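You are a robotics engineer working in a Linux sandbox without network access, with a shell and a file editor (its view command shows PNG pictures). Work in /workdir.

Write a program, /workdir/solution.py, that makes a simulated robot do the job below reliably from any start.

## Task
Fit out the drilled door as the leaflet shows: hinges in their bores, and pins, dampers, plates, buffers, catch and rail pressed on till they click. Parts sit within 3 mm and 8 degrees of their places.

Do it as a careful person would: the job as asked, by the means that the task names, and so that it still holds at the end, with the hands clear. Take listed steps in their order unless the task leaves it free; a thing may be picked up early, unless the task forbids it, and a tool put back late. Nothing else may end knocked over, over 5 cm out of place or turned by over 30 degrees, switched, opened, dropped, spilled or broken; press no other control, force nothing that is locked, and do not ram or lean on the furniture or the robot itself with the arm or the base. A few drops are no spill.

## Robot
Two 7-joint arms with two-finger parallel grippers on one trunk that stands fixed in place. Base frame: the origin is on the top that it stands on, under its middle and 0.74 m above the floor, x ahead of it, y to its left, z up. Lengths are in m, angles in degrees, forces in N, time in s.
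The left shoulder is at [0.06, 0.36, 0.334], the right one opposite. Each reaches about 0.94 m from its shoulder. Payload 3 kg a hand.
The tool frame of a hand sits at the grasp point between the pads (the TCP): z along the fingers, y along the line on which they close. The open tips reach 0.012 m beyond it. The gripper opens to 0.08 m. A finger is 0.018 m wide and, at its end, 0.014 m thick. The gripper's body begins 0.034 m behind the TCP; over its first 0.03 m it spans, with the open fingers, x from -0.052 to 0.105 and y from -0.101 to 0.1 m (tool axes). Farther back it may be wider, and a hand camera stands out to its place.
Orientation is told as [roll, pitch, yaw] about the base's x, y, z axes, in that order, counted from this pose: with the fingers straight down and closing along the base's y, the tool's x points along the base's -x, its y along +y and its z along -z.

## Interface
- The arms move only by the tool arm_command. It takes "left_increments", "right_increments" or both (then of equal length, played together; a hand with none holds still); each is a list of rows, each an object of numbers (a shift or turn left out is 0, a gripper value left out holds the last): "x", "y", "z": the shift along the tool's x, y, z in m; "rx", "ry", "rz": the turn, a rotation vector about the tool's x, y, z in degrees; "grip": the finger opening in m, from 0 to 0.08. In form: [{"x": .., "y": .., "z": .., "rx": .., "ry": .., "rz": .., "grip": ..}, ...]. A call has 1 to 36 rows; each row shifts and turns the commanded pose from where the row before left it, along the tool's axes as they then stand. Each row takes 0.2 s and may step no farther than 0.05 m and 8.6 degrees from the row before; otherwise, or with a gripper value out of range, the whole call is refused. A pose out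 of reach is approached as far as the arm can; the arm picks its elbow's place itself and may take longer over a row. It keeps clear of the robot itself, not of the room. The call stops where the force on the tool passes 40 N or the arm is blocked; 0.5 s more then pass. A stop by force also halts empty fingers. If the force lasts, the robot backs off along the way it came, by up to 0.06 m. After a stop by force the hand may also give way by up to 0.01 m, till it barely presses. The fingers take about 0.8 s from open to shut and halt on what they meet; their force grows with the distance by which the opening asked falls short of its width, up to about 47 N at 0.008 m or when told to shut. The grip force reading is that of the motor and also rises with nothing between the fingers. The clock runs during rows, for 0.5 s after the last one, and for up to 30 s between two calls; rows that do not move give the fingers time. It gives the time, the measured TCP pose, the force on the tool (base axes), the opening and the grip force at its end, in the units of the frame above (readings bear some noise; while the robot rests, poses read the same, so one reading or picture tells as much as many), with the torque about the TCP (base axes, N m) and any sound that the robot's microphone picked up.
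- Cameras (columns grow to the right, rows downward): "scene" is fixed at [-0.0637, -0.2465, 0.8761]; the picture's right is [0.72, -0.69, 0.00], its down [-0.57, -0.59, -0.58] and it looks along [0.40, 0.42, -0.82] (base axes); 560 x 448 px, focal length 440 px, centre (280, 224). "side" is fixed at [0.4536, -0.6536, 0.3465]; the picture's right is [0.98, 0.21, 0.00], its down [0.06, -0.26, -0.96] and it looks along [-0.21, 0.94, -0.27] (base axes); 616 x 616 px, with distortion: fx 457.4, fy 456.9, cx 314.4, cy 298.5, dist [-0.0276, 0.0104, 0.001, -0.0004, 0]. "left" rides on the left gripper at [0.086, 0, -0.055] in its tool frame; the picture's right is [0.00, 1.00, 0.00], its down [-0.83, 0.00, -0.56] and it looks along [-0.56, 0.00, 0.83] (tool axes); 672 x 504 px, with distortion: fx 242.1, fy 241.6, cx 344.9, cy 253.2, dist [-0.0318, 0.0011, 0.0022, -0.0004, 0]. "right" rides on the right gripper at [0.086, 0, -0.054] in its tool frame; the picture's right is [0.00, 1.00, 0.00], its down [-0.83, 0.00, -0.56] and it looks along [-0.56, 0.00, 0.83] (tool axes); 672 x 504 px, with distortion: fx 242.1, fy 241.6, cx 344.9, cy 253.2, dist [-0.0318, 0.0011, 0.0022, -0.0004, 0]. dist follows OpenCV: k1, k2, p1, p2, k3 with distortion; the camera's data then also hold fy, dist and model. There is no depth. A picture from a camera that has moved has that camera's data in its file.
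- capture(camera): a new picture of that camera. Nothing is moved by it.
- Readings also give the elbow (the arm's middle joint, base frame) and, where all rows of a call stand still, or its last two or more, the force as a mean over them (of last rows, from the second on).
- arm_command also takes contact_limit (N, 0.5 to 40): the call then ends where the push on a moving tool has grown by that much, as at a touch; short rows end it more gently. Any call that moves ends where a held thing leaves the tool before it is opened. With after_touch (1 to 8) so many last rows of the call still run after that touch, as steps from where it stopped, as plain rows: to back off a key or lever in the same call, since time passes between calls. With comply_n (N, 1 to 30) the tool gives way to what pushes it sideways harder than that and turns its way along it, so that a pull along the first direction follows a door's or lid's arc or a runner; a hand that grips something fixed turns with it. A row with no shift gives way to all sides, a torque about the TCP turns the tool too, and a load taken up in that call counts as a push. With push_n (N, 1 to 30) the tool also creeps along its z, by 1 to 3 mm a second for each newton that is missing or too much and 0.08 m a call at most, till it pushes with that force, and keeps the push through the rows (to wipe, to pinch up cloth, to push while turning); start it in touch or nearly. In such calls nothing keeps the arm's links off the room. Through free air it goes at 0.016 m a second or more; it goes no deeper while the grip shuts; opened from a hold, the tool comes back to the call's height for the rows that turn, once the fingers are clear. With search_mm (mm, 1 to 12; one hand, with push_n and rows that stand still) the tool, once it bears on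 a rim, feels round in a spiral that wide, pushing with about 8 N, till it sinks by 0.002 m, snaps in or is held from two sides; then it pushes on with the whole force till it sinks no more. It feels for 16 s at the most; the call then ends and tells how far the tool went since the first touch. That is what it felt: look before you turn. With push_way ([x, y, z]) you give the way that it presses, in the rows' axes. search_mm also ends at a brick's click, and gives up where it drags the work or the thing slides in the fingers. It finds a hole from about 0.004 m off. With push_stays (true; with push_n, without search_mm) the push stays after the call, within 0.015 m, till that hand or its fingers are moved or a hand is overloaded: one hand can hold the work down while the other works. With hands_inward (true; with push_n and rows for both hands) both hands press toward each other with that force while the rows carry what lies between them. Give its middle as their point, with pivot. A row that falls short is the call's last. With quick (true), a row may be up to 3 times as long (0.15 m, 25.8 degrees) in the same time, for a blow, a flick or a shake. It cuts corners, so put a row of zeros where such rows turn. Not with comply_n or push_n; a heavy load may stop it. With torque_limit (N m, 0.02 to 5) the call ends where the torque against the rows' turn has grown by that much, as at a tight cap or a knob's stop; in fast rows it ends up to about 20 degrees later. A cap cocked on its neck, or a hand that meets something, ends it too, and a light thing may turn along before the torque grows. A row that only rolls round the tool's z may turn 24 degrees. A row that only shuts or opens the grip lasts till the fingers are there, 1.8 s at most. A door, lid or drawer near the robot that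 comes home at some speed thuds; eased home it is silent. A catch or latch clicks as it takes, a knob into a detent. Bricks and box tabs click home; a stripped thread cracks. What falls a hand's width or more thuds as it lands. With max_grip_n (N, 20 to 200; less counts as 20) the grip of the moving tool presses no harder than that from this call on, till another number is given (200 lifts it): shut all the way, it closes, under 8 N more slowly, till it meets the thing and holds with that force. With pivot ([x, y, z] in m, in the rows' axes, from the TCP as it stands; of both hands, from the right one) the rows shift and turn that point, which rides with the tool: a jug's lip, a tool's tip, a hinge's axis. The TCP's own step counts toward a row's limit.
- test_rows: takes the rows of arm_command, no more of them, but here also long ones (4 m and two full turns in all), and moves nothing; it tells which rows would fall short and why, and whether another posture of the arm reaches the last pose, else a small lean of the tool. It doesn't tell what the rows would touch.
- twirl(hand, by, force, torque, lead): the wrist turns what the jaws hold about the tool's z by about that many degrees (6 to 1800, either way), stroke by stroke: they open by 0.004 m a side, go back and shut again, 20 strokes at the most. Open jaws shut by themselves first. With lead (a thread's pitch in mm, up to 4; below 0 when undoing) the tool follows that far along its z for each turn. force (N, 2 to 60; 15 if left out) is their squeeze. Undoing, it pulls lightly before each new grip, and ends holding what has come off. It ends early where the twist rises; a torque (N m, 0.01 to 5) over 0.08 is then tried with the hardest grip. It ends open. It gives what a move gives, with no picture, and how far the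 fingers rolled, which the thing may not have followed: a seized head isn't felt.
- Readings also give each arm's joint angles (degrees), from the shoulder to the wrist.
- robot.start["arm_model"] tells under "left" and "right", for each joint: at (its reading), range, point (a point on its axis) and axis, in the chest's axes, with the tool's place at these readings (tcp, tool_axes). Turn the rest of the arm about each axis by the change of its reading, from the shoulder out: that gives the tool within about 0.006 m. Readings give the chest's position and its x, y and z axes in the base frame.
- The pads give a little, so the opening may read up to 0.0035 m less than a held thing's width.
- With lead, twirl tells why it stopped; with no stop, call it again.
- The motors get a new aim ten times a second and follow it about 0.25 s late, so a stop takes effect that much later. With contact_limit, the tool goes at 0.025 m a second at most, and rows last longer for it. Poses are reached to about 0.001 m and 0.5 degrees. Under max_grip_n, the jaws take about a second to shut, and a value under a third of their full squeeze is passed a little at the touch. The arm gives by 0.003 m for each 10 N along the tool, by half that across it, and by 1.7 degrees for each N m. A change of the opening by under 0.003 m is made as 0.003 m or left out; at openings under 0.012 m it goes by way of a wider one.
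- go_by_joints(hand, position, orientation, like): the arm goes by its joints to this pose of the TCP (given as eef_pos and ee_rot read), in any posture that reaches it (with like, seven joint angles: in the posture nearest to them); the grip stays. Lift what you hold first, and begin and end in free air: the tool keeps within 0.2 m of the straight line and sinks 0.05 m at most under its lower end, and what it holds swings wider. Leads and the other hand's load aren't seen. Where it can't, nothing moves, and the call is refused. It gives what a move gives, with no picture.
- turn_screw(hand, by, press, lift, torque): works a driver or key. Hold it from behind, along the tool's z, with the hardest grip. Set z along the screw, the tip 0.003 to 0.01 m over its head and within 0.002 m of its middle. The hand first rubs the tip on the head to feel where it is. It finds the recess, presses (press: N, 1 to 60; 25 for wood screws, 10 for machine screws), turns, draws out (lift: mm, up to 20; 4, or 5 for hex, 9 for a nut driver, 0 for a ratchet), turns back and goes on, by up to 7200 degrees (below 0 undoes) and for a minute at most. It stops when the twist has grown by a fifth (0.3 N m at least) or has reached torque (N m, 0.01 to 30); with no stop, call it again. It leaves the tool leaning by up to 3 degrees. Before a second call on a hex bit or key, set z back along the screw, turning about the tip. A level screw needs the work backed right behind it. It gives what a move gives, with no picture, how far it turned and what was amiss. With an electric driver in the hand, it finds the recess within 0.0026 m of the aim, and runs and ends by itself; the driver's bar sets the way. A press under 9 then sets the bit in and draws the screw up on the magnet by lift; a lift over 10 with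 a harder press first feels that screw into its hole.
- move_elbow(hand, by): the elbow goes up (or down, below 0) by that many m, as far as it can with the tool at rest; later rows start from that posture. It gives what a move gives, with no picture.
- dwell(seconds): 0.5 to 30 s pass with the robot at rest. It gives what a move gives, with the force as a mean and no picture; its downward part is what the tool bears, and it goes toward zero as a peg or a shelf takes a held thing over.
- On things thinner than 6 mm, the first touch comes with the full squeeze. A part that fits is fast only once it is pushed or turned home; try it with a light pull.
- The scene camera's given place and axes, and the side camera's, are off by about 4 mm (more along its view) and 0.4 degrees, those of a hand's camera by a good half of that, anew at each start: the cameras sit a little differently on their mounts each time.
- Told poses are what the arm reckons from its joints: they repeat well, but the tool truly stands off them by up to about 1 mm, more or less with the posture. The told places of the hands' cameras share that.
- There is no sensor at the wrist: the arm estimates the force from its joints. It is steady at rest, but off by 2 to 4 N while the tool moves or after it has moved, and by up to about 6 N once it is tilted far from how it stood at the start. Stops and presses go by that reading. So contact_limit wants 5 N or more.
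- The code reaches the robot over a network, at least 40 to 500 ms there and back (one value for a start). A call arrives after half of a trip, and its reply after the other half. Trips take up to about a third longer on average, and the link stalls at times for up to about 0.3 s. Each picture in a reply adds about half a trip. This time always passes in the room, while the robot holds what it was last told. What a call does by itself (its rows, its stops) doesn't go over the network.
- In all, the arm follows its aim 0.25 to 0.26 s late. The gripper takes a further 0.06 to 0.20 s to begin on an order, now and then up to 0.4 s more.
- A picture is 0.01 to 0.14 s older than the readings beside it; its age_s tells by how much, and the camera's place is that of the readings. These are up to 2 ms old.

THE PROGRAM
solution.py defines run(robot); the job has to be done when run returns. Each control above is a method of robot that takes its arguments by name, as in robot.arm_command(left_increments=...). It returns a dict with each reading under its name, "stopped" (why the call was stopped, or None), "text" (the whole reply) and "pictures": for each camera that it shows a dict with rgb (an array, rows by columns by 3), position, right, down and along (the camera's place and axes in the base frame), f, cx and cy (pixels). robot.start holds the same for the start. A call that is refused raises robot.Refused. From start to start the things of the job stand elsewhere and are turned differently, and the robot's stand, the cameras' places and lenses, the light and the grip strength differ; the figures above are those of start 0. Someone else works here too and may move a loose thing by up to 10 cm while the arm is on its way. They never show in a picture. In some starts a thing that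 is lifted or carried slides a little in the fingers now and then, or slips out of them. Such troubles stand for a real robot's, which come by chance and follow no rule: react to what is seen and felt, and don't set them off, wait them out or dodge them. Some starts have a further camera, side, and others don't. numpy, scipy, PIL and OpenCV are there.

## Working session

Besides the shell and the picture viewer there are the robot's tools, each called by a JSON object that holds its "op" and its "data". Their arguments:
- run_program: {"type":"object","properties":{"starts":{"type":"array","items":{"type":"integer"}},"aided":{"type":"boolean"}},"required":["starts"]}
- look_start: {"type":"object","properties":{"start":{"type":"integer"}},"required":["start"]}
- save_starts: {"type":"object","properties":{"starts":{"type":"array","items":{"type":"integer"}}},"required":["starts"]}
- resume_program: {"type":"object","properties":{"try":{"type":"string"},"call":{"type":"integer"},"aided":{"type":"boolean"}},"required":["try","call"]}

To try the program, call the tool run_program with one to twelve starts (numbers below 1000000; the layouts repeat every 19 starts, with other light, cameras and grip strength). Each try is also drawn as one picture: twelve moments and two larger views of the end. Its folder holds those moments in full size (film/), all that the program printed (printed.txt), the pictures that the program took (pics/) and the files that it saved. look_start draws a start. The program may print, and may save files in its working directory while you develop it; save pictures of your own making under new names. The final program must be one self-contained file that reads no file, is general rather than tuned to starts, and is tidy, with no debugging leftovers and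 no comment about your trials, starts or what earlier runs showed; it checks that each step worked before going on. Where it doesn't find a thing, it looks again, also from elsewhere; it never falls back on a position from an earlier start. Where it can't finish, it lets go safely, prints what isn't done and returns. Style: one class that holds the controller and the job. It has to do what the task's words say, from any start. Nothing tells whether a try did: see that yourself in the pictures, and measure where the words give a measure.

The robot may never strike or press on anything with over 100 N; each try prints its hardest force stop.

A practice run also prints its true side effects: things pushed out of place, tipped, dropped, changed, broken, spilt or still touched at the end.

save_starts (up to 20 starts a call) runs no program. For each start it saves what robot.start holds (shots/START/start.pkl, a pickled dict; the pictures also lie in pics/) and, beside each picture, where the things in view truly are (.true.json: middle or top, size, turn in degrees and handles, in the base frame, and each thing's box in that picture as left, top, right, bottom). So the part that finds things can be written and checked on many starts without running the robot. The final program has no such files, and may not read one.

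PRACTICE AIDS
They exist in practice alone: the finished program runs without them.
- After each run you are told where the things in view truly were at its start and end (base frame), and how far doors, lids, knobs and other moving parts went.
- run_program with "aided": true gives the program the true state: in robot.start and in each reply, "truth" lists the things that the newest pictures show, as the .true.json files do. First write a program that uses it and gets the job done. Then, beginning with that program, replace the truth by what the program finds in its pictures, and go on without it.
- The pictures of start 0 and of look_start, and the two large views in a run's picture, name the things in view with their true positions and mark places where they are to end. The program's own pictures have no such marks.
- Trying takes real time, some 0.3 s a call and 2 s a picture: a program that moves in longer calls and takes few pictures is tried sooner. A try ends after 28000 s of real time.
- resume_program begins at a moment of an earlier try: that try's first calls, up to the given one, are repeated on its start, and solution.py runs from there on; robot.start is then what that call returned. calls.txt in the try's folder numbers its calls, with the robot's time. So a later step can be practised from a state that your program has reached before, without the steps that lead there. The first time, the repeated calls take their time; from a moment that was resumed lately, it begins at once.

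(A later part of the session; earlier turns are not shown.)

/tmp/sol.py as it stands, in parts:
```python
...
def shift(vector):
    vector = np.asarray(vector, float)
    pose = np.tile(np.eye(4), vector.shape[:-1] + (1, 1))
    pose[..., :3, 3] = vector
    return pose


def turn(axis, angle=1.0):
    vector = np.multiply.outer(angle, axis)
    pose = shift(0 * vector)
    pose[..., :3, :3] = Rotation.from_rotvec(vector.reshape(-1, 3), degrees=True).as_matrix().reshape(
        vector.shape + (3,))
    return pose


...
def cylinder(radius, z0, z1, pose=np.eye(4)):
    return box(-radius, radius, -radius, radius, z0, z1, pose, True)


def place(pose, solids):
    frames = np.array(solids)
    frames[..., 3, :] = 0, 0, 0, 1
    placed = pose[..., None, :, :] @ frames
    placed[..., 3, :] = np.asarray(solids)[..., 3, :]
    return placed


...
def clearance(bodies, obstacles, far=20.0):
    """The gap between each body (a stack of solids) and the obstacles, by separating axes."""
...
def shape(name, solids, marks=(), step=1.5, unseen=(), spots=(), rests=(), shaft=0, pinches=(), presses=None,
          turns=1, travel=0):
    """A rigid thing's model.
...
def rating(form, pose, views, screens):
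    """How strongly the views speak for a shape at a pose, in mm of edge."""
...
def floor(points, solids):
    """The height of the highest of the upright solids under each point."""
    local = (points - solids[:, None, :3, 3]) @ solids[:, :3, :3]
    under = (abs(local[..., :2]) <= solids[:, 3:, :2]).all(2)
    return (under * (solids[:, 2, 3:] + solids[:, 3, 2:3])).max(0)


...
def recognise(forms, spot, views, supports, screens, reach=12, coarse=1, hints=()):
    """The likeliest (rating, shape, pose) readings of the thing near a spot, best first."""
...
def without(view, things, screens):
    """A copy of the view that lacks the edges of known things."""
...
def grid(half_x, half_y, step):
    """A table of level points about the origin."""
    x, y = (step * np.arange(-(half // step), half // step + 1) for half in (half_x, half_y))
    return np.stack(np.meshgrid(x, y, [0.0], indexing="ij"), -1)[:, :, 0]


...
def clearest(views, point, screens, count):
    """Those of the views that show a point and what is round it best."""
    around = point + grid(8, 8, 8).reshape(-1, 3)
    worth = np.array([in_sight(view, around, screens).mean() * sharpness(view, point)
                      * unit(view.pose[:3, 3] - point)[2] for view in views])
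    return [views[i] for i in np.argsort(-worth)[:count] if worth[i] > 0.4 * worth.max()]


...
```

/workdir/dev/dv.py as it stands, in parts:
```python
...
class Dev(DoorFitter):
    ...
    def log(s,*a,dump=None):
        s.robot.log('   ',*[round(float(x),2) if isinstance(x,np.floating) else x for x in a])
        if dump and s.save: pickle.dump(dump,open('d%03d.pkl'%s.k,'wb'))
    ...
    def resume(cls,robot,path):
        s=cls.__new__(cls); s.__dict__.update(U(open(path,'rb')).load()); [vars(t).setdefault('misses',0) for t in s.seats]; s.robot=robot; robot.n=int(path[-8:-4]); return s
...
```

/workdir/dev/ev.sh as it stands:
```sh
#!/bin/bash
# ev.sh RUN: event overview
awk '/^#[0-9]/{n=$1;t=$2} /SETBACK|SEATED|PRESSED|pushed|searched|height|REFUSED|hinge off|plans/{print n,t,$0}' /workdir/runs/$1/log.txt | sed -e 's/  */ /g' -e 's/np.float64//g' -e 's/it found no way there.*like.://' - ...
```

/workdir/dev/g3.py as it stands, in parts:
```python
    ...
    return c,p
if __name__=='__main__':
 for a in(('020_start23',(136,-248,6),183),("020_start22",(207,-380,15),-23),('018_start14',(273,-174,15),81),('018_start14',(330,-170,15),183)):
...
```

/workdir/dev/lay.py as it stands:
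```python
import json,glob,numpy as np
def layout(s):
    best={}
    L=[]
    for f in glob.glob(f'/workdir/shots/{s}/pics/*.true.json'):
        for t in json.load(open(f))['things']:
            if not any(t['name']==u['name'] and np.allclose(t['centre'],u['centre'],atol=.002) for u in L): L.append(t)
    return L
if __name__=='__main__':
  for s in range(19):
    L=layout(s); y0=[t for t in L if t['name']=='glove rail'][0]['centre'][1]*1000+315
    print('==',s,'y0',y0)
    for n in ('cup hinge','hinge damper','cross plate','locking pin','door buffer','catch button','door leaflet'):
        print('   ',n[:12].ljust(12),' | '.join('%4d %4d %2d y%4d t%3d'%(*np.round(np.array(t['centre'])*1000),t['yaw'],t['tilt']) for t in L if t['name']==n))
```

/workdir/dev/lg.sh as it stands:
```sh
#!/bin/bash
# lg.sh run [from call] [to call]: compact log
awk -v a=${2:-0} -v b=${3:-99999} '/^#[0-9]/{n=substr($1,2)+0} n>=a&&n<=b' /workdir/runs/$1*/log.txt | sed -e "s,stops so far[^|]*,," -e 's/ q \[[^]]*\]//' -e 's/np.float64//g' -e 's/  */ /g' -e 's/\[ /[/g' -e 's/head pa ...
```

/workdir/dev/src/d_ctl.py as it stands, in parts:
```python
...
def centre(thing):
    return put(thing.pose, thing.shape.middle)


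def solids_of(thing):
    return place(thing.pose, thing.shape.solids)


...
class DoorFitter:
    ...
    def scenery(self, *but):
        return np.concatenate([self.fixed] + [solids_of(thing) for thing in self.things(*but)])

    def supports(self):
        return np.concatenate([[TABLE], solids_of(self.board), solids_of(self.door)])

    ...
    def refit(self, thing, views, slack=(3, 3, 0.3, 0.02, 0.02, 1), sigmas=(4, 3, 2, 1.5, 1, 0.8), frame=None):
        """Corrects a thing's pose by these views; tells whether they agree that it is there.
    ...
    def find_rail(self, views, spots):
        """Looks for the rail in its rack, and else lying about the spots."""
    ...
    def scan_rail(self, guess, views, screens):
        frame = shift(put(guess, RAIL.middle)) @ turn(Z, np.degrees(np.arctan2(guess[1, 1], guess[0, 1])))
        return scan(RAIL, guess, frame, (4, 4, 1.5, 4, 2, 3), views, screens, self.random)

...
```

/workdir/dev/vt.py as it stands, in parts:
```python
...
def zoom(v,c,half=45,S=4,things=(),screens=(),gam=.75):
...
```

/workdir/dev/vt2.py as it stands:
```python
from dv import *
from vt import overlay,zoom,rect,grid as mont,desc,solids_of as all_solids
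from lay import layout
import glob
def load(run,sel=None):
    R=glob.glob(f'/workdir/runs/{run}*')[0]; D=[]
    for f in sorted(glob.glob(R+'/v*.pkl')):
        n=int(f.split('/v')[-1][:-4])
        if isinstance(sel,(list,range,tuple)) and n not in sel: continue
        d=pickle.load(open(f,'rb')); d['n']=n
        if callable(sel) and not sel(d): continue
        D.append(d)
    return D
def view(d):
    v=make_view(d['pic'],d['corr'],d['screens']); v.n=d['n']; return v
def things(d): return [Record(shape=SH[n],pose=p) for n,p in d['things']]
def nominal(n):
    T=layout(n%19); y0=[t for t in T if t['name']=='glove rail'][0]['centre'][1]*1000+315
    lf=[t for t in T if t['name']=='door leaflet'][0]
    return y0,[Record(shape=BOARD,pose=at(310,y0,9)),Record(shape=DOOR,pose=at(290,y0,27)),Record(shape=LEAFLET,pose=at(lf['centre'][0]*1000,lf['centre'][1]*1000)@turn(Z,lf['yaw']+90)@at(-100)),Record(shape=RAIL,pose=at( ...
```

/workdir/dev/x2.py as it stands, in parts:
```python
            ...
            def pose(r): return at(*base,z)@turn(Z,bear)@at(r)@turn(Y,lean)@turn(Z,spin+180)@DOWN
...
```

```bash
cd /workdir/dev; python3 - <<'E'
import glob,re
for f in sorted(glob.glob('/workdir/runs/040*/log.txt')):
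    out=[];pend=None;rocks=0
    for l in open(f):
        if "x24 {'push_n': 30" in l: rocks+=1
        if 'heard: snap' in l:
            m=re.search(r"'push_n': (\d+)",l); pend=('p'+m.group(1)) if m else ('cl' if 'contact_limit' in l else 'plain')
            if 'x24' in l: pend='ROCK'
            if 'search' in l: pend='search'
        m=re.match(r'\s+(SEATED|PRESSED) (\w+) (\S+)',l)
        if m:
            if pend or m.group(1)=='PRESSED': out.append('%s:%s%s'%(m.group(2),pend or 'NONE '+m.group(3),'(r)'*rocks))
            pend=None;rocks=0
    print(f.split('/')[-2],' '.join(out))
E
W=170 ./ev.sh 040_start87 | tail -32 | head -8; grep -n "found rail\|inspect rail\|refit rail" ../runs/040_start87/log.txt | sed 's/  */ /g' | cut -c1-150 | head -20
```

```text
040_start110 pin:ROCK pin:p30 buffer:search buffer:p18 catch:p30 rail:p18
040_start128 pin:ROCK pin:p30 buffer:p30 buffer:p30 catch:p18 rail:p30
040_start169 pin:ROCK pin:p30 buffer:ROCK buffer:p11 catch:p30 rail:p11
040_start188 pin:ROCK pin:p30 buffer:ROCK buffer:p18 catch:p18 rail:p30
040_start38 pin:p18 pin:p18 buffer:p30 buffer:p30 catch:p30 rail:p11
040_start65 pin:NONE 4.76 pin:ROCK pin:p30 buffer:ROCK buffer:p18 catch:p18 rail:p18
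040_start82 pin:ROCK pin:p30 buffer:p18 buffer:p30 catch:p30 rail:p18
040_start87 pin:p30 pin:ROCK buffer:p30 buffer:p18 catch:p18
#462 t817 PRESSED buffer 0.79 1 False
 plan catch; height 10.5 of 12; pushed 1.4 [-0.1 -1.6] 0;#503 t880 SEATED catch False
#519 t907 PRESSED catch 0.17 1 False
 plan rail;#549 t964 SETBACK the rail has slipped away
#597 t1106 SETBACK no rail within reach
#604 t1146 SETBACK the rail is not where it was
#625 t1193 SETBACK the rail is not where it was
#673 t1332 SETBACK no rail within reach
60: found rail [ 309.8 -119.4 39.6] 0
61: refit rail [-0.5 -0.8 2.7] [ 0.7 -0.5 -0.2] 530.99 1039.84
88: found rail [ 310.9 -120.5 39.6] 0
89: refit rail [ 0.2 -0.6 0.7] [-1.2 0.1 -0.1] 961.1 2148.81
722: inspect rail rail 121.01 1.0 [ 310.7 -118.1 40.2]
734: refit rail [ 0.4 -1.6 -0.2] [ 0.2 -0.1 0.4] 245.64 362.26
765: found rail [ 311.6 -119.8 39.6] 0
766: refit rail [-1.6 5.3 -3. ] [-2.3 2.6 0.4] 58.6 451.25
791: found rail [ 310.4 -119. 39.6] 0
792: refit rail [-0. 0. -0.3] [-0. -0.1 -0. ] 101.54 890.15
793: found rail [202.5 194.4 31.1] 69.8
820: found rail [ 311.1 -120.3 39.6] 0
821: refit rail [-1.3 -1.7 -1.4] [1.8 1. 0.9] 312.65 2285.01
822: found rail [ 454.1 -388.6 -1.7] 65.92
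835: inspect rail rail 25.22 0.26 [ 456.5 -390.3 -4.4]
853: found rail [ 311.4 -118.5 39.6] 0
854: refit rail [-0.2 0.9 0.3] [-0.2 0.4 -0.1] 16.9 49.12
865: inspect rail rail -21.34 0.98 [ 300.6 -121.9 35.2]
883: found rail [ 310.9 -118.3 39.6] 0
884: refit rail [-0.5 0.1 1.5] [-1.8 0.4 -1.7] 147.67 1602.77
```

```bash
cd /workdir/dev; cat > x37.py <<'E'
from vt2 import *
tiles=[]
run='040_start87'
for d in load(run,range(95,175)):
    T=[t for t in d['truth'] or () if t['name']=='glove rail' and t['centre'][1]>.1 and t['centre'][2]<.04]
    for t in T:
        v=view(d); c=np.array(t['centre'])*1000
        if norm(v.pose[:3,3]-c)<300 and len(tiles)<8: 
            tiles.append(zoom(v,c,100,2)); print(d['n'],d['tag'][-40:],c,t['tilt'],t['yaw'],t.get('size'))
while len(tiles)%4: tiles.append(0*tiles[0])
cv2.imwrite('/tmp/m.png',np.vstack([np.hstack(tiles[i:i+4]) for i in range(0,len(tiles),4)]))
E
python3 x37.py
```

```text
105 fill_seats/look_round/survey [206. 187.  33.] 90 -86.0 [0.164, 0.012, 0.051]
106 fill_seats/look_round/survey [206. 187.  33.] 90 -86.0 [0.164, 0.012, 0.051]
112 fetch/survey_table/survey [206. 187.  33.] 90 -86.0 [0.164, 0.012, 0.051]
119 fetch/survey_table/survey [206. 187.  33.] 90 -86.0 [0.164, 0.012, 0.051]
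122 fetch/survey_table/survey [206. 187.  33.] 90 -86.0 [0.164, 0.012, 0.051]
139 fetch/survey_table/survey [206. 187.  33.] 90 -86.0 [0.164, 0.012, 0.051]
145 fetch/survey_table/survey [206. 187.  33.] 90 -86.0 [0.164, 0.012, 0.051]
152 fetch/survey_table/survey [206. 187.  33.] 90 -86.0 [0.164, 0.012, 0.051]
```

View /tmp/m.png

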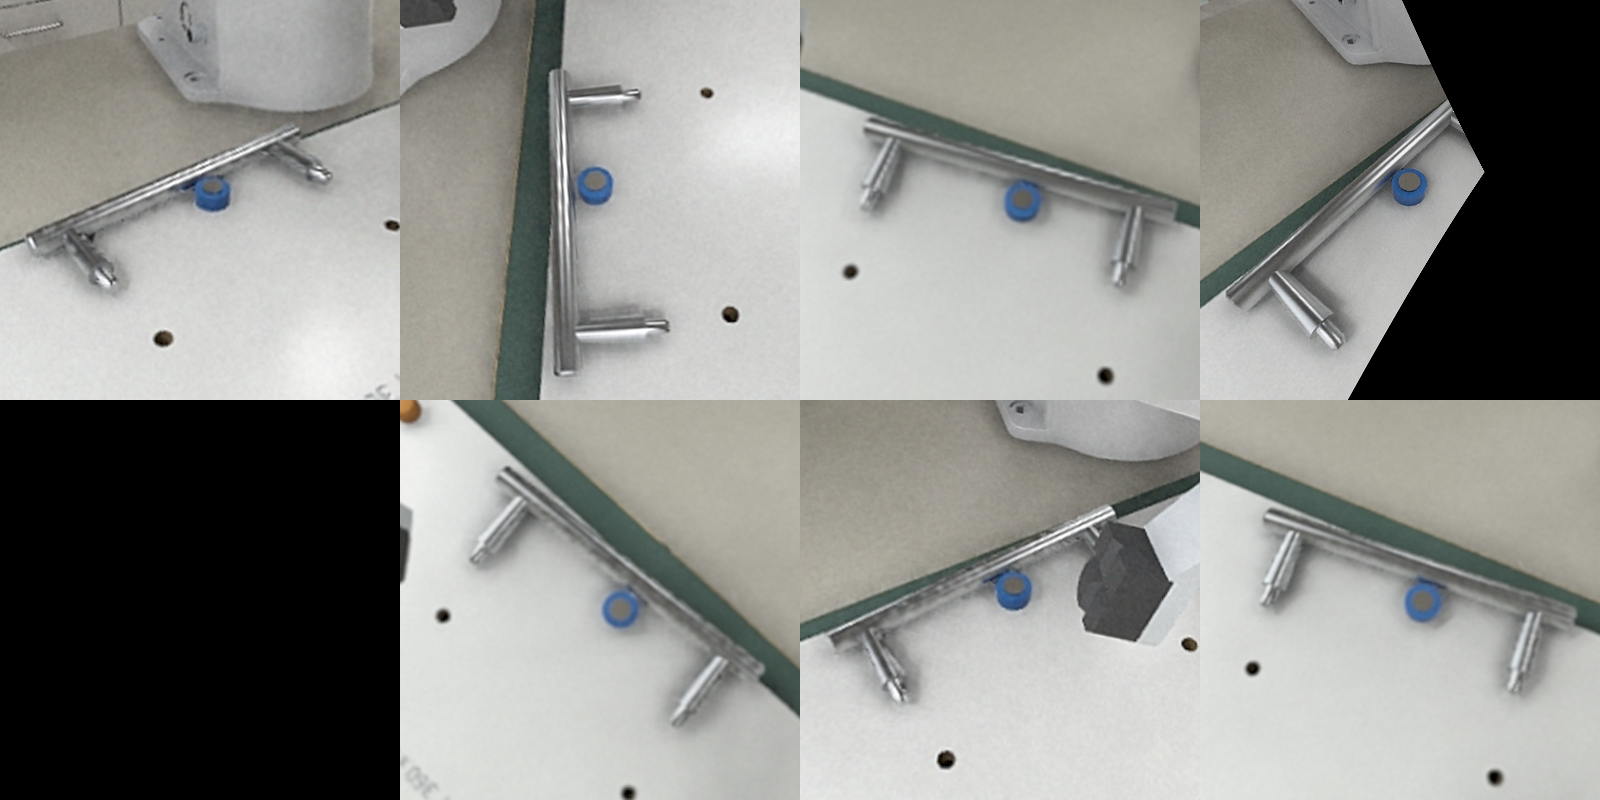

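```bash
cd /workdir/dev; nproc; cat > r1.py <<'E'
# collect surveys with a loose rail
from vt2 import *
import re
from multiprocessing import Pool
def scanrun(R):
    run=R.split('/')[-1]
    try: L=open(R+'/log.txt').read()
    except Exception: return []
    if 'rail has slipped' not in L and 'rail is not where' not in L and 'rail has been moved' not in L: return []
    groups=[];cur=[]
    for l in L.splitlines():
        m=re.match(r'\s+view (\d+) (\S+)',l)
        if m and m.group(2).endswith('/survey'): cur.append((int(m.group(1)),m.group(2)))
        elif 'refit board' in l and cur: groups.append(cur); cur=[]
    out=[]
    for g in groups[2:]:
        D=load(run,[n for n,_ in g])
        if len(D)<len(g): continue
        T=[t for d in D for t in d['truth'] or () if t['name']=='glove rail']
        if T and (T[0]['tilt']>10 or abs(T[0]['centre'][0]-.31)>.01) and not any(n=='rail' and norm(put(p,RAIL.middle)-np.array(T[0]['centre'])*1000)<0 for n,p in D[0]['things']):
            out.append((run,[n for n,_ in g],g[0][1].split('/')[-2],D[0]['arm'],T[0]))
    return out
if __name__=='__main__':
    with Pool(6) as p: A=sum(p.map(scanrun,sorted(glob.glob('/workdir/runs/0[2-4]*'))),[])
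    pickle.dump(A,open('rails.pkl','wb'))
    last=None
    for a in A:
        k=(a[0],a[4]['centre'])
        if k!=last: print('\n',a[0],a[4]['centre'],a[4]['tilt'],a[4]['yaw'],end=': ')
        last=k; print(a[1][0],a[2][:4],a[3][0],end='; ')
E
python3 r1.py
```

```text
2

 027_start56 [0.256, 0.08, 0.033] 90 -87.0: 207 look r; 
 027_start60 [0.28, -0.106, 0.033] 90 94.0: 186 look l; 
 035_start107 [0.26, 0.101, 0.033] 90 -85.0: 166 look r; 173 look r; 177 surv l; 184 surv r; 
 037_start132 [0.244, 0.088, 0.033] 90 -84.0: 189 look r; 
 037_start93 [0.309, -0.257, 0.021] 109 -1.0: 209 look r; 
 040_start87 [0.206, 0.187, 0.033] 90 -86.0: 105 look r; 109 surv l; 116 surv r; 126 look l; 133 look l; 137 surv l; 144 surv r; 151 surv l; 158 surv r; 165 surv l; 172 surv r; 179 surv l; 186 surv r; 193 surv l; 200 surv r; 207 surv l; 214 surv r; 221 surv l; 228 surv r; 235 surv l; 242 surv r; 249 surv l; 256 surv r; 263 surv l; 270 surv r; 277 surv l; 284 surv r; 291 surv l; 298 surv r; 312 look r; 316 surv l; 323 surv r; 330 surv l; 337 surv r; 344 surv l; 351 surv r; 358 surv l; 365 surv r; 372 surv l; 379 surv r; 386 surv l; 393 surv r; 
```

```bash
cd /workdir/dev; cat > r2.py <<'E'
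from vt2 import *
import sys,time
class Rb: n=0; truth=None; log=lambda s,*a:None
def setup(a):
    run,ns,kind,armname,T=a
    D=load(run,ns); views=[view(d) for d in D]
    cks=sorted(glob.glob('/workdir/runs/%s/ck*.pkl'%run))
    c=Dev.resume(Rb(),cks[0]); c.save=False
    th=things(D[-1]); c.board,c.door,c.leaflet=th[:3]; c.door_in_overview=c.door.pose
    c.parts=[Record(shape=t.shape,pose=t.pose,seat=None) for t in th[3:] if t.shape is not RAIL]
    for t in c.board,c.door,c.leaflet: c.refit(t,views,(3,3,.001,.001,.001,1))
    arm=[x for x in c.arms if x.name==armname][0]
    cen=np.array(T['centre'])*1000
    if kind.startswith('look'):
        aims=[]
        for v in views: 
            o,w=v.pose[:3,3],v.pose[:3,2]-.2*v.pose[:3,1]; aims.append(o+w*(25-o[2])/w[2])
        middle,reach=np.mean(aims,0)*[1,1,0],(140,140)
    else: middle,reach=put(c.board.pose,[15,275*arm.side,0]),(315,300)
    points=grid(*reach,3)+middle
    points[...,2]=floor(points.reshape(-1,3),c.supports()).reshape(points.shape[:2])+7
    ground=clearance(place(shift(points),[cylinder(1,0,1)]),[*c.fixed[1:],*solids_of(c.leaflet)],8.0)>6
    return c,views,points,ground,cen,T
def truepose(c,views,cen,T):
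    scr=c.scenery(); best=[]
    for s in 1,-1:
        g=shift(cen)@turn(Z,T['yaw']+90)@turn(Y,s*T['tilt'])@shift(-RAIL.middle)
        best.append(c.scan_rail(g,clearest(views,cen,scr,4) or views,scr))
    return max(best,key=lambda b:b[0])
if __name__=='__main__':
    A=pickle.load(open('rails.pkl','rb'))
    for a in A[:20]:
        c,views,points,ground,cen,T=setup(a); scr=c.scenery()
        r,p=truepose(c,views,cen,T); W=[without(v,c.things(),scr) for v in views]
        rw=rating(RAIL,p,clearest(W,cen,scr,4) or W,scr)
        t=time.time(); n=len(c.parts); c.find_rail(views,points[8::16,8::16][ground[8::16,8::16]])
        f=c.parts[n:] 
        print(a[0],a[1][0],a[2][:4],'true raw %.0f erased %.0f'%(r,rw),'err',(put(p,RAIL.middle)-cen).round(),'nviews',len(clearest(views,cen,scr,4)),'| found',[(round(x.rating),(centre(x)-cen).round().tolist()) for x in f],'%.0fs'%(time.time()-t),flush=True)
E
timeout 570 python3 r2.py
```

```text
027_start56 207 look true raw 114 erased 113 err [0. 1. 1.] nviews 4 | found [(113, [0.0, 1.0, 1.0])] 66s
027_start60 186 look true raw 113 erased 111 err [ 0.  2. -0.] nviews 4 | found [(114, [0.0, 2.0, -0.0])] 59s
035_start107 166 look true raw 113 erased 110 err [0. 0. 1.] nviews 4 | found [(0, [49.0, -322.0, 6.0])] 0s
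035_start107 173 look true raw 85 erased 86 err [-1.  4. -6.] nviews 1 | found [] 51s
035_start107 177 surv true raw 116 erased 115 err [1. 2. 1.] nviews 3 | found [(114, [1.0, 2.0, 1.0])] 79s
035_start107 184 surv true raw 101 erased 100 err [-1.  5. -2.] nviews 1 | found [(101, [-1.0, 2.0, -5.0])] 73s
037_start132 189 look true raw 111 erased 111 err [-1.  1.  1.] nviews 4 | found [(112, [-1.0, 1.0, 1.0])] 60s
```

```bash
cd /workdir/dev; cat > r3.py <<'E'
from r2 import *
A=[a for a in pickle.load(open('rails.pkl','rb')) if a[0]=='040_start87']
for a in A[int(sys.argv[1]):14:2]:
    c,views,points,ground,cen,T=setup(a); scr=c.scenery()
    r,p=truepose(c,views,cen,T); W=[without(v,c.things(),scr) for v in views]
    rw=rating(RAIL,p,clearest(W,cen,scr,4) or W,scr)
    spots=points[8::16,8::16][ground[8::16,8::16]]; spots=spots[np.argsort(norm((spots-cen)[:,:2],axis=1))[:2]]
    out=[]
    for s in spots:
        b=clearest(W,s,scr,2)
        if b: out.append((round(norm((s-cen)[:2])),[(round(x[0]),(put(x[2],RAIL.middle)-cen).round().astype(int).tolist()) for x in recognise([RAIL],s,b,c.supports(),scr,32,coarse=4)]))
    print(a[1][0],a[2][:4],a[3][0],'true raw %.0f erased %.0f'%(r,rw),(put(p,RAIL.middle)-cen).round(),'nv',len(clearest(views,cen,scr,4)),out,flush=True)
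E
export OMP_NUM_THREADS=1 OPENBLAS_NUM_THREADS=1; (python3 r3.py 0 & python3 r3.py 1; wait) | sort; W=200 ./lg.sh 040_start87 528 560 | grep -v "J err" | cut -c1-160
```

```text
105 look r true raw 107 erased 38 [ 1. -0.  1.] nv 4 [(21, [(47, [-1, 2, -1]), (3, [0, 23, -27])]), (34, [(52, [-4, -2, -5]), (0, [47, -29, -18])])]
109 surv l true raw 121 erased 54 [-1.  5. -0.] nv 1 [(22, [(25, [3, 1, 0]), (0, [45, -16, -18])]), (28, [(36, [-3, 0, -3]), (35, [-12, 4, -18])])]
116 surv r true raw 172 erased 115 [ 0.  0. -1.] nv 1 [(26, [(-4, [5, 7, -1]), (-10, [35, -29, -18])]), (31, [(25, [-10, -12, -19]), (-18, [-2, -7, -2])])]
126 look l true raw 0 erased 0 [0. 0. 0.] nv 0 [(448, [(-64, [133, -397, -26]), (-65, [127, -398, -18])]), (464, [(-20, [162, -398, -18]), (-24, [151, -402, -27])])]
133 look l true raw 84 erased 64 [ 2.  2. -0.] nv 1 [(225, [(-33, [13, -244, -26]), (-52, [-4, -243, -23])]), (228, [(-14, [-28, -217, -27]), (-25, [-53, -248, -27])])]
137 surv l true raw 139 erased 48 [0. 2. 1.] nv 2 [(22, [(21, [-6, 0, -7]), (-11, [36, 21, -18])]), (28, [(88, [-4, -2, 0]), (0, [5, -8, -18])])]
144 surv r true raw 99 erased -30 [-6. -2. -1.] nv 2 [(26, [(18, [5, 3, -4]), (-4, [40, 7, -18])]), (31, [(5, [-10, 12, -27]), (4, [2, 5, -5])])]
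151 surv l true raw 131 erased 71 [-0.  2.  1.] nv 2 [(22, [(37, [8, 2, 2]), (-3, [36, 32, -18])]), (28, [(69, [-3, 2, -1]), (39, [-8, 6, -18])])]
158 surv r true raw 83 erased 17 [ 0.  1. -0.] nv 3 [(26, [(0, [37, 1, -18]), (-9, [5, 2, 0])]), (31, [(22, [-1, 3, -3]), (8, [-7, 7, -10])])]
165 surv l true raw 148 erased 62 [-0.  2.  2.] nv 1 [(22, [(96, [-4, 2, 0]), (-11, [37, -20, -18])]), (28, [(30, [5, 3, 1]), (0, [5, 0, -18])])]
172 surv r true raw 151 erased 43 [-1.  2. -2.] nv 2 [(26, [(14, [2, 1, -2]), (-7, [44, -33, -18])]), (31, [(7, [-2, 1, -2]), (-2, [-9, -8, -18])])]
179 surv l true raw 91 erased -8 [-1.  2. -2.] nv 2 [(22, [(1, [52, 34, -17]), (-11, [0, 1, -3])]), (28, [(0, [-3, 0, -27]), (-11, [0, 1, -3])])]
186 surv r true raw 107 erased 3 [-0.  2.  1.] nv 2 [(26, [(-9, [34, 23, -18]), (-11, [7, 2, 0])]), (31, [(53, [-4, 2, 1]), (15, [-7, 15, -18])])]
193 surv l true raw 113 erased 15 [3. 3. 2.] nv 2 [(22, [(19, [3, 2, -1]), (-1, [48, -2, -18])]), (28, [(44, [-3, 1, 0]), (8, [-9, 2, -15])])]
 view 101 fetch/inspect/examine/close_views
 view 102 fetch/inspect/examine/close_views
 inspect rail rail 121.01 1.0 [310.7 -118.1 40.2]
 TRUTH rail [310. -120. 40.] yaw 0.0 tilt 0 mine-true [0.7 1.9 0.2] my tilt 0 yaw -0
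 plans rail [('l', 'F', 3.8), ('l', 'M', 17.8), ('r', 'F', 2.3), ('r', 'M', 17.9)]
#536 t943 R [0 0 0] x1 [19.0] -> [335.4 -635.7 381. ] [0.1 -0.1 -44.9] F [-1. -1.5 -0.2] gap 19.1 
#539 t949 R [3.9 -0.2 15. ] x2 -> [311.3 -107.6 95.7] [16.9 0.1 179.6] F [-2. -1.8 0.3] gap 19.1 
 view 103 fill_seats/fetch/take/approach
 refit rail [0.4 -1.6 -0.2] [0.2 -0.1 0.4] 245.64 362.26
#541 t950 R [-0.3 1.3 20.9] x2 -> [310.1 -114.6 76. ] [16.8 -0.4 -179.9] F [-1.7 -2.1 0.8] gap 19.1 
#542 t951 R [0.9 0.3 0. ] x1 -> [311. -115. 76.1] [17. 0.1 -179.4] F [-1.9 -1.9 0.2] gap 19.1 
#543 t953 R [-0. -0.1 14. ] x8 {cl: 6} -> [311.1 -119. 62.5] [16.5 0.2 -180. ] F [-0.8 -1.4 1.6] gap 19.1 
 reached [0.1 -0. 0.2] [0.3 0. 0.2]
#544 t954 R [0 0 0] x1 [0.0] -> [311.2 -119. 62.6] [16.5 0.2 -180. ] F [-0.8 -1.3 1.6] gap 10.6 
#545 t956 R [0.1 8.5 -28.8] x7 -> [310.9 -119.5 92.5] [16.5 0.2 -180. ] F [-1.5 -2.2 -3.1] gap 10.6 
 CHECKPOINT 545
#546 t957 R [0.2 13.5 -45.6] x3 -> [310.7 -119.1 140.6] [16.5 0.2 180. ] F [-0.1 -1.2 -2.5] gap 10.6 
 view 104 fill_seats/insert/hold_over/sight_load
 load rail 1 82.72 [-0. 1.3 -2. ] [0.2 -2.6 -0.1]
 TRUTH rail [266. 198. 115.] yaw -90.0 tilt 1 mine-true [1. -0.1 -1.7] my tilt 3 yaw -90
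#549 t964 R [1.3 -14.9 44.1] x4 -> [267.9 194.9 92.9] [19.4 0.5 89.7] F [-0.6 -1.6 2.3] gap 0.0 | row 4 (right hand): the held thing left the tool; the commande
 SETBACK the rail has slipped away
 CHECKPOINT 549
#550 t965 R [0.2 7.3 -20.8] x2 -> [268.2 194.6 115.3] [19.4 0.6 89.7] F [-0.9 -1.6 -2.3] gap 0.0 
#551 t966 R [0 0 0] x1 [80.0] -> [267.9 194.7 115. ] [19.4 0.6 89.7] F [-0.1 -0.8 -0.1] gap 79.9 
#552 t967 R [0.1 2.2 -6.1] x1 -> [267.7 194.5 121.6] [19.4 0.6 89.7] F [-0.7 -1.7 -1.2] gap 79.9 
 view 105 fill_seats/look_round/survey
 view 106 fill_seats/look_round/survey
 view 107 fill_seats/look_round/survey
 view 108 fill_seats/look_round/survey
 refit board [0.5 -0.2 -0. ] [0. -0. 0.2] 4277.39 5770.24
 refit door [-0.2 -0.3 -0.2] [-0. -0. -0.] 3039.27 3836.94
 refit leaflet [0.8 -0.4 0. ] [0. 0. 0.2] 1839.95 3455.21
 found rail [311.6 -119.8 39.6] 0
 refit rail [-1.6 5.3 -3. ] [-2.3 2.6 0.4] 58.6 451.25
 CHECKPOINT 561
```

```bash
cd /workdir/dev; wc -l src/*.py; grep -n "    def " src/d_ctl.py
```

```text
   227 src/a_geo.py
   222 src/b_things.py
   324 src/c_vis.py
  1116 src/d_ctl.py
  1889 total
39:    def __init__(self, robot):
62:    def things(self, *but):
66:    def scenery(self, *but):
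69:    def supports(self):
72:    def on_board(self, door_pose):
75:    def other(self, arm):
78:    def body(self, arm):
82:    def add_part(self, form, pose, score):
87:    def relocate(self, thing, pose):
93:    def lose(self, part):
99:    def unseat(self, part):
103:    def note(self, reply):
125:    def command(self, arm, rows, **options):
128:    def glide(self, arm, goal, step=15, **options):
138:    def shun(self, arm, joints):
142:    def steer(self, arm, goal):
152:    def lift(self, arm, height):
156:    def grip(self, arm, opening):
159:    def spread(self, arm):
165:    def carried(self, arm):
170:    def gateway(self, arm, pose, like, rise=0):
187:    def room(self, arm, joints):
194:    def passable(self, arm, start, end):
207:    def peril(self, arm, joints):
215:    def waypoints(self, arm, ends):
244:    def route(self, arm, goal):
267:    def swing(self, arm, goal):
282:    def travel(self, arm, goal):
292:    def go_above(self, arm, pose, like=None):
301:    def go_to(self, arm, pose, like=None):
306:    def go_near(self, arm, pose, like):
316:    def park(self, arm):
320:    def make_room(self, arm):
330:    def capture(self, arm):
336:    def observe(self, arm, points, distance, count, target=None):
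369:    def close_views(self, arm, part, count):
374:    def single_out(self, part, view):
379:    def refit(self, thing, views, slack=(3, 3, 0.3, 0.02, 0.02, 1), sigmas=(4, 3, 2, 1.5, 1, 0.8), frame=None):
396:    def find_workplace(self):
418:    def calibrate(self, arm):
436:    def survey(self, arm, middle, reach, count):
458:    def find_rail(self, views, spots):
474:    def scan_rail(self, guess, views, screens):
478:    def survey_table(self):
482:    def handiest(self, spot):
487:    def look_round(self, seat):
498:    def find_door(self, arm):
512:    def pinned(self, cup):
515:    def check_hinge(self, part, views):
526:    def examine(self, part):
541:    def inspect(self, part):
554:    def ways(self, arm, poses, grasps, part, rise, least=0.4, pull=0):
585:    def target(self, seat):
588:    def fitting_costs(self, arm, part, seat):
597:    def meeting(self, giver, part, grasp, onward):
633:    def drags(self, part):
657:    def plan(self, part, seat):
662:        def picks(arm, poses, grasps):
668:        def consider(i, use, rest):
700:    def held(self, arm):
706:    def approach(self, arm, part, grasp, joints):
721:    def take(self, arm, part, grasp, joints):
733:    def withdraw(self, arm, opening=None):
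739:    def drag(self, arm, part, plan):
746:    def doubt(self, part):
750:    def choose(self, seat):
757:        def promise(part):
765:    def fetch(self, seat):
785:    def place_load(self, arm, views, leeway):
809:    def place_rail(self, arm, views):
824:    def sight_load(self, arm):
828:    def sight_load_across(self, arm):
835:    def hold_out(self, arm):
842:    def hand_over(self, giver, seat):
860:    def put_down(self, arm):
888:    def push(self, arm, force):
899:    def rock(self, arm):
906:    def sight_door(self, arm):
914:    def hold_over(self, arm, seat):
924:        def above(height):
945:    def insert(self, arm, seat):
950:        def higher(height):
983:    def press(self, seat):
1017:    def review(self, seat, height):
1033:    def holder(self):
1036:    def advance(self, seat):
1058:    def fill_seats(self):
1075:    def persist(self, action, *arguments):
1083:    def let_go(self, arm):
1092:    def run(self):
1104:    def finish(self):
```

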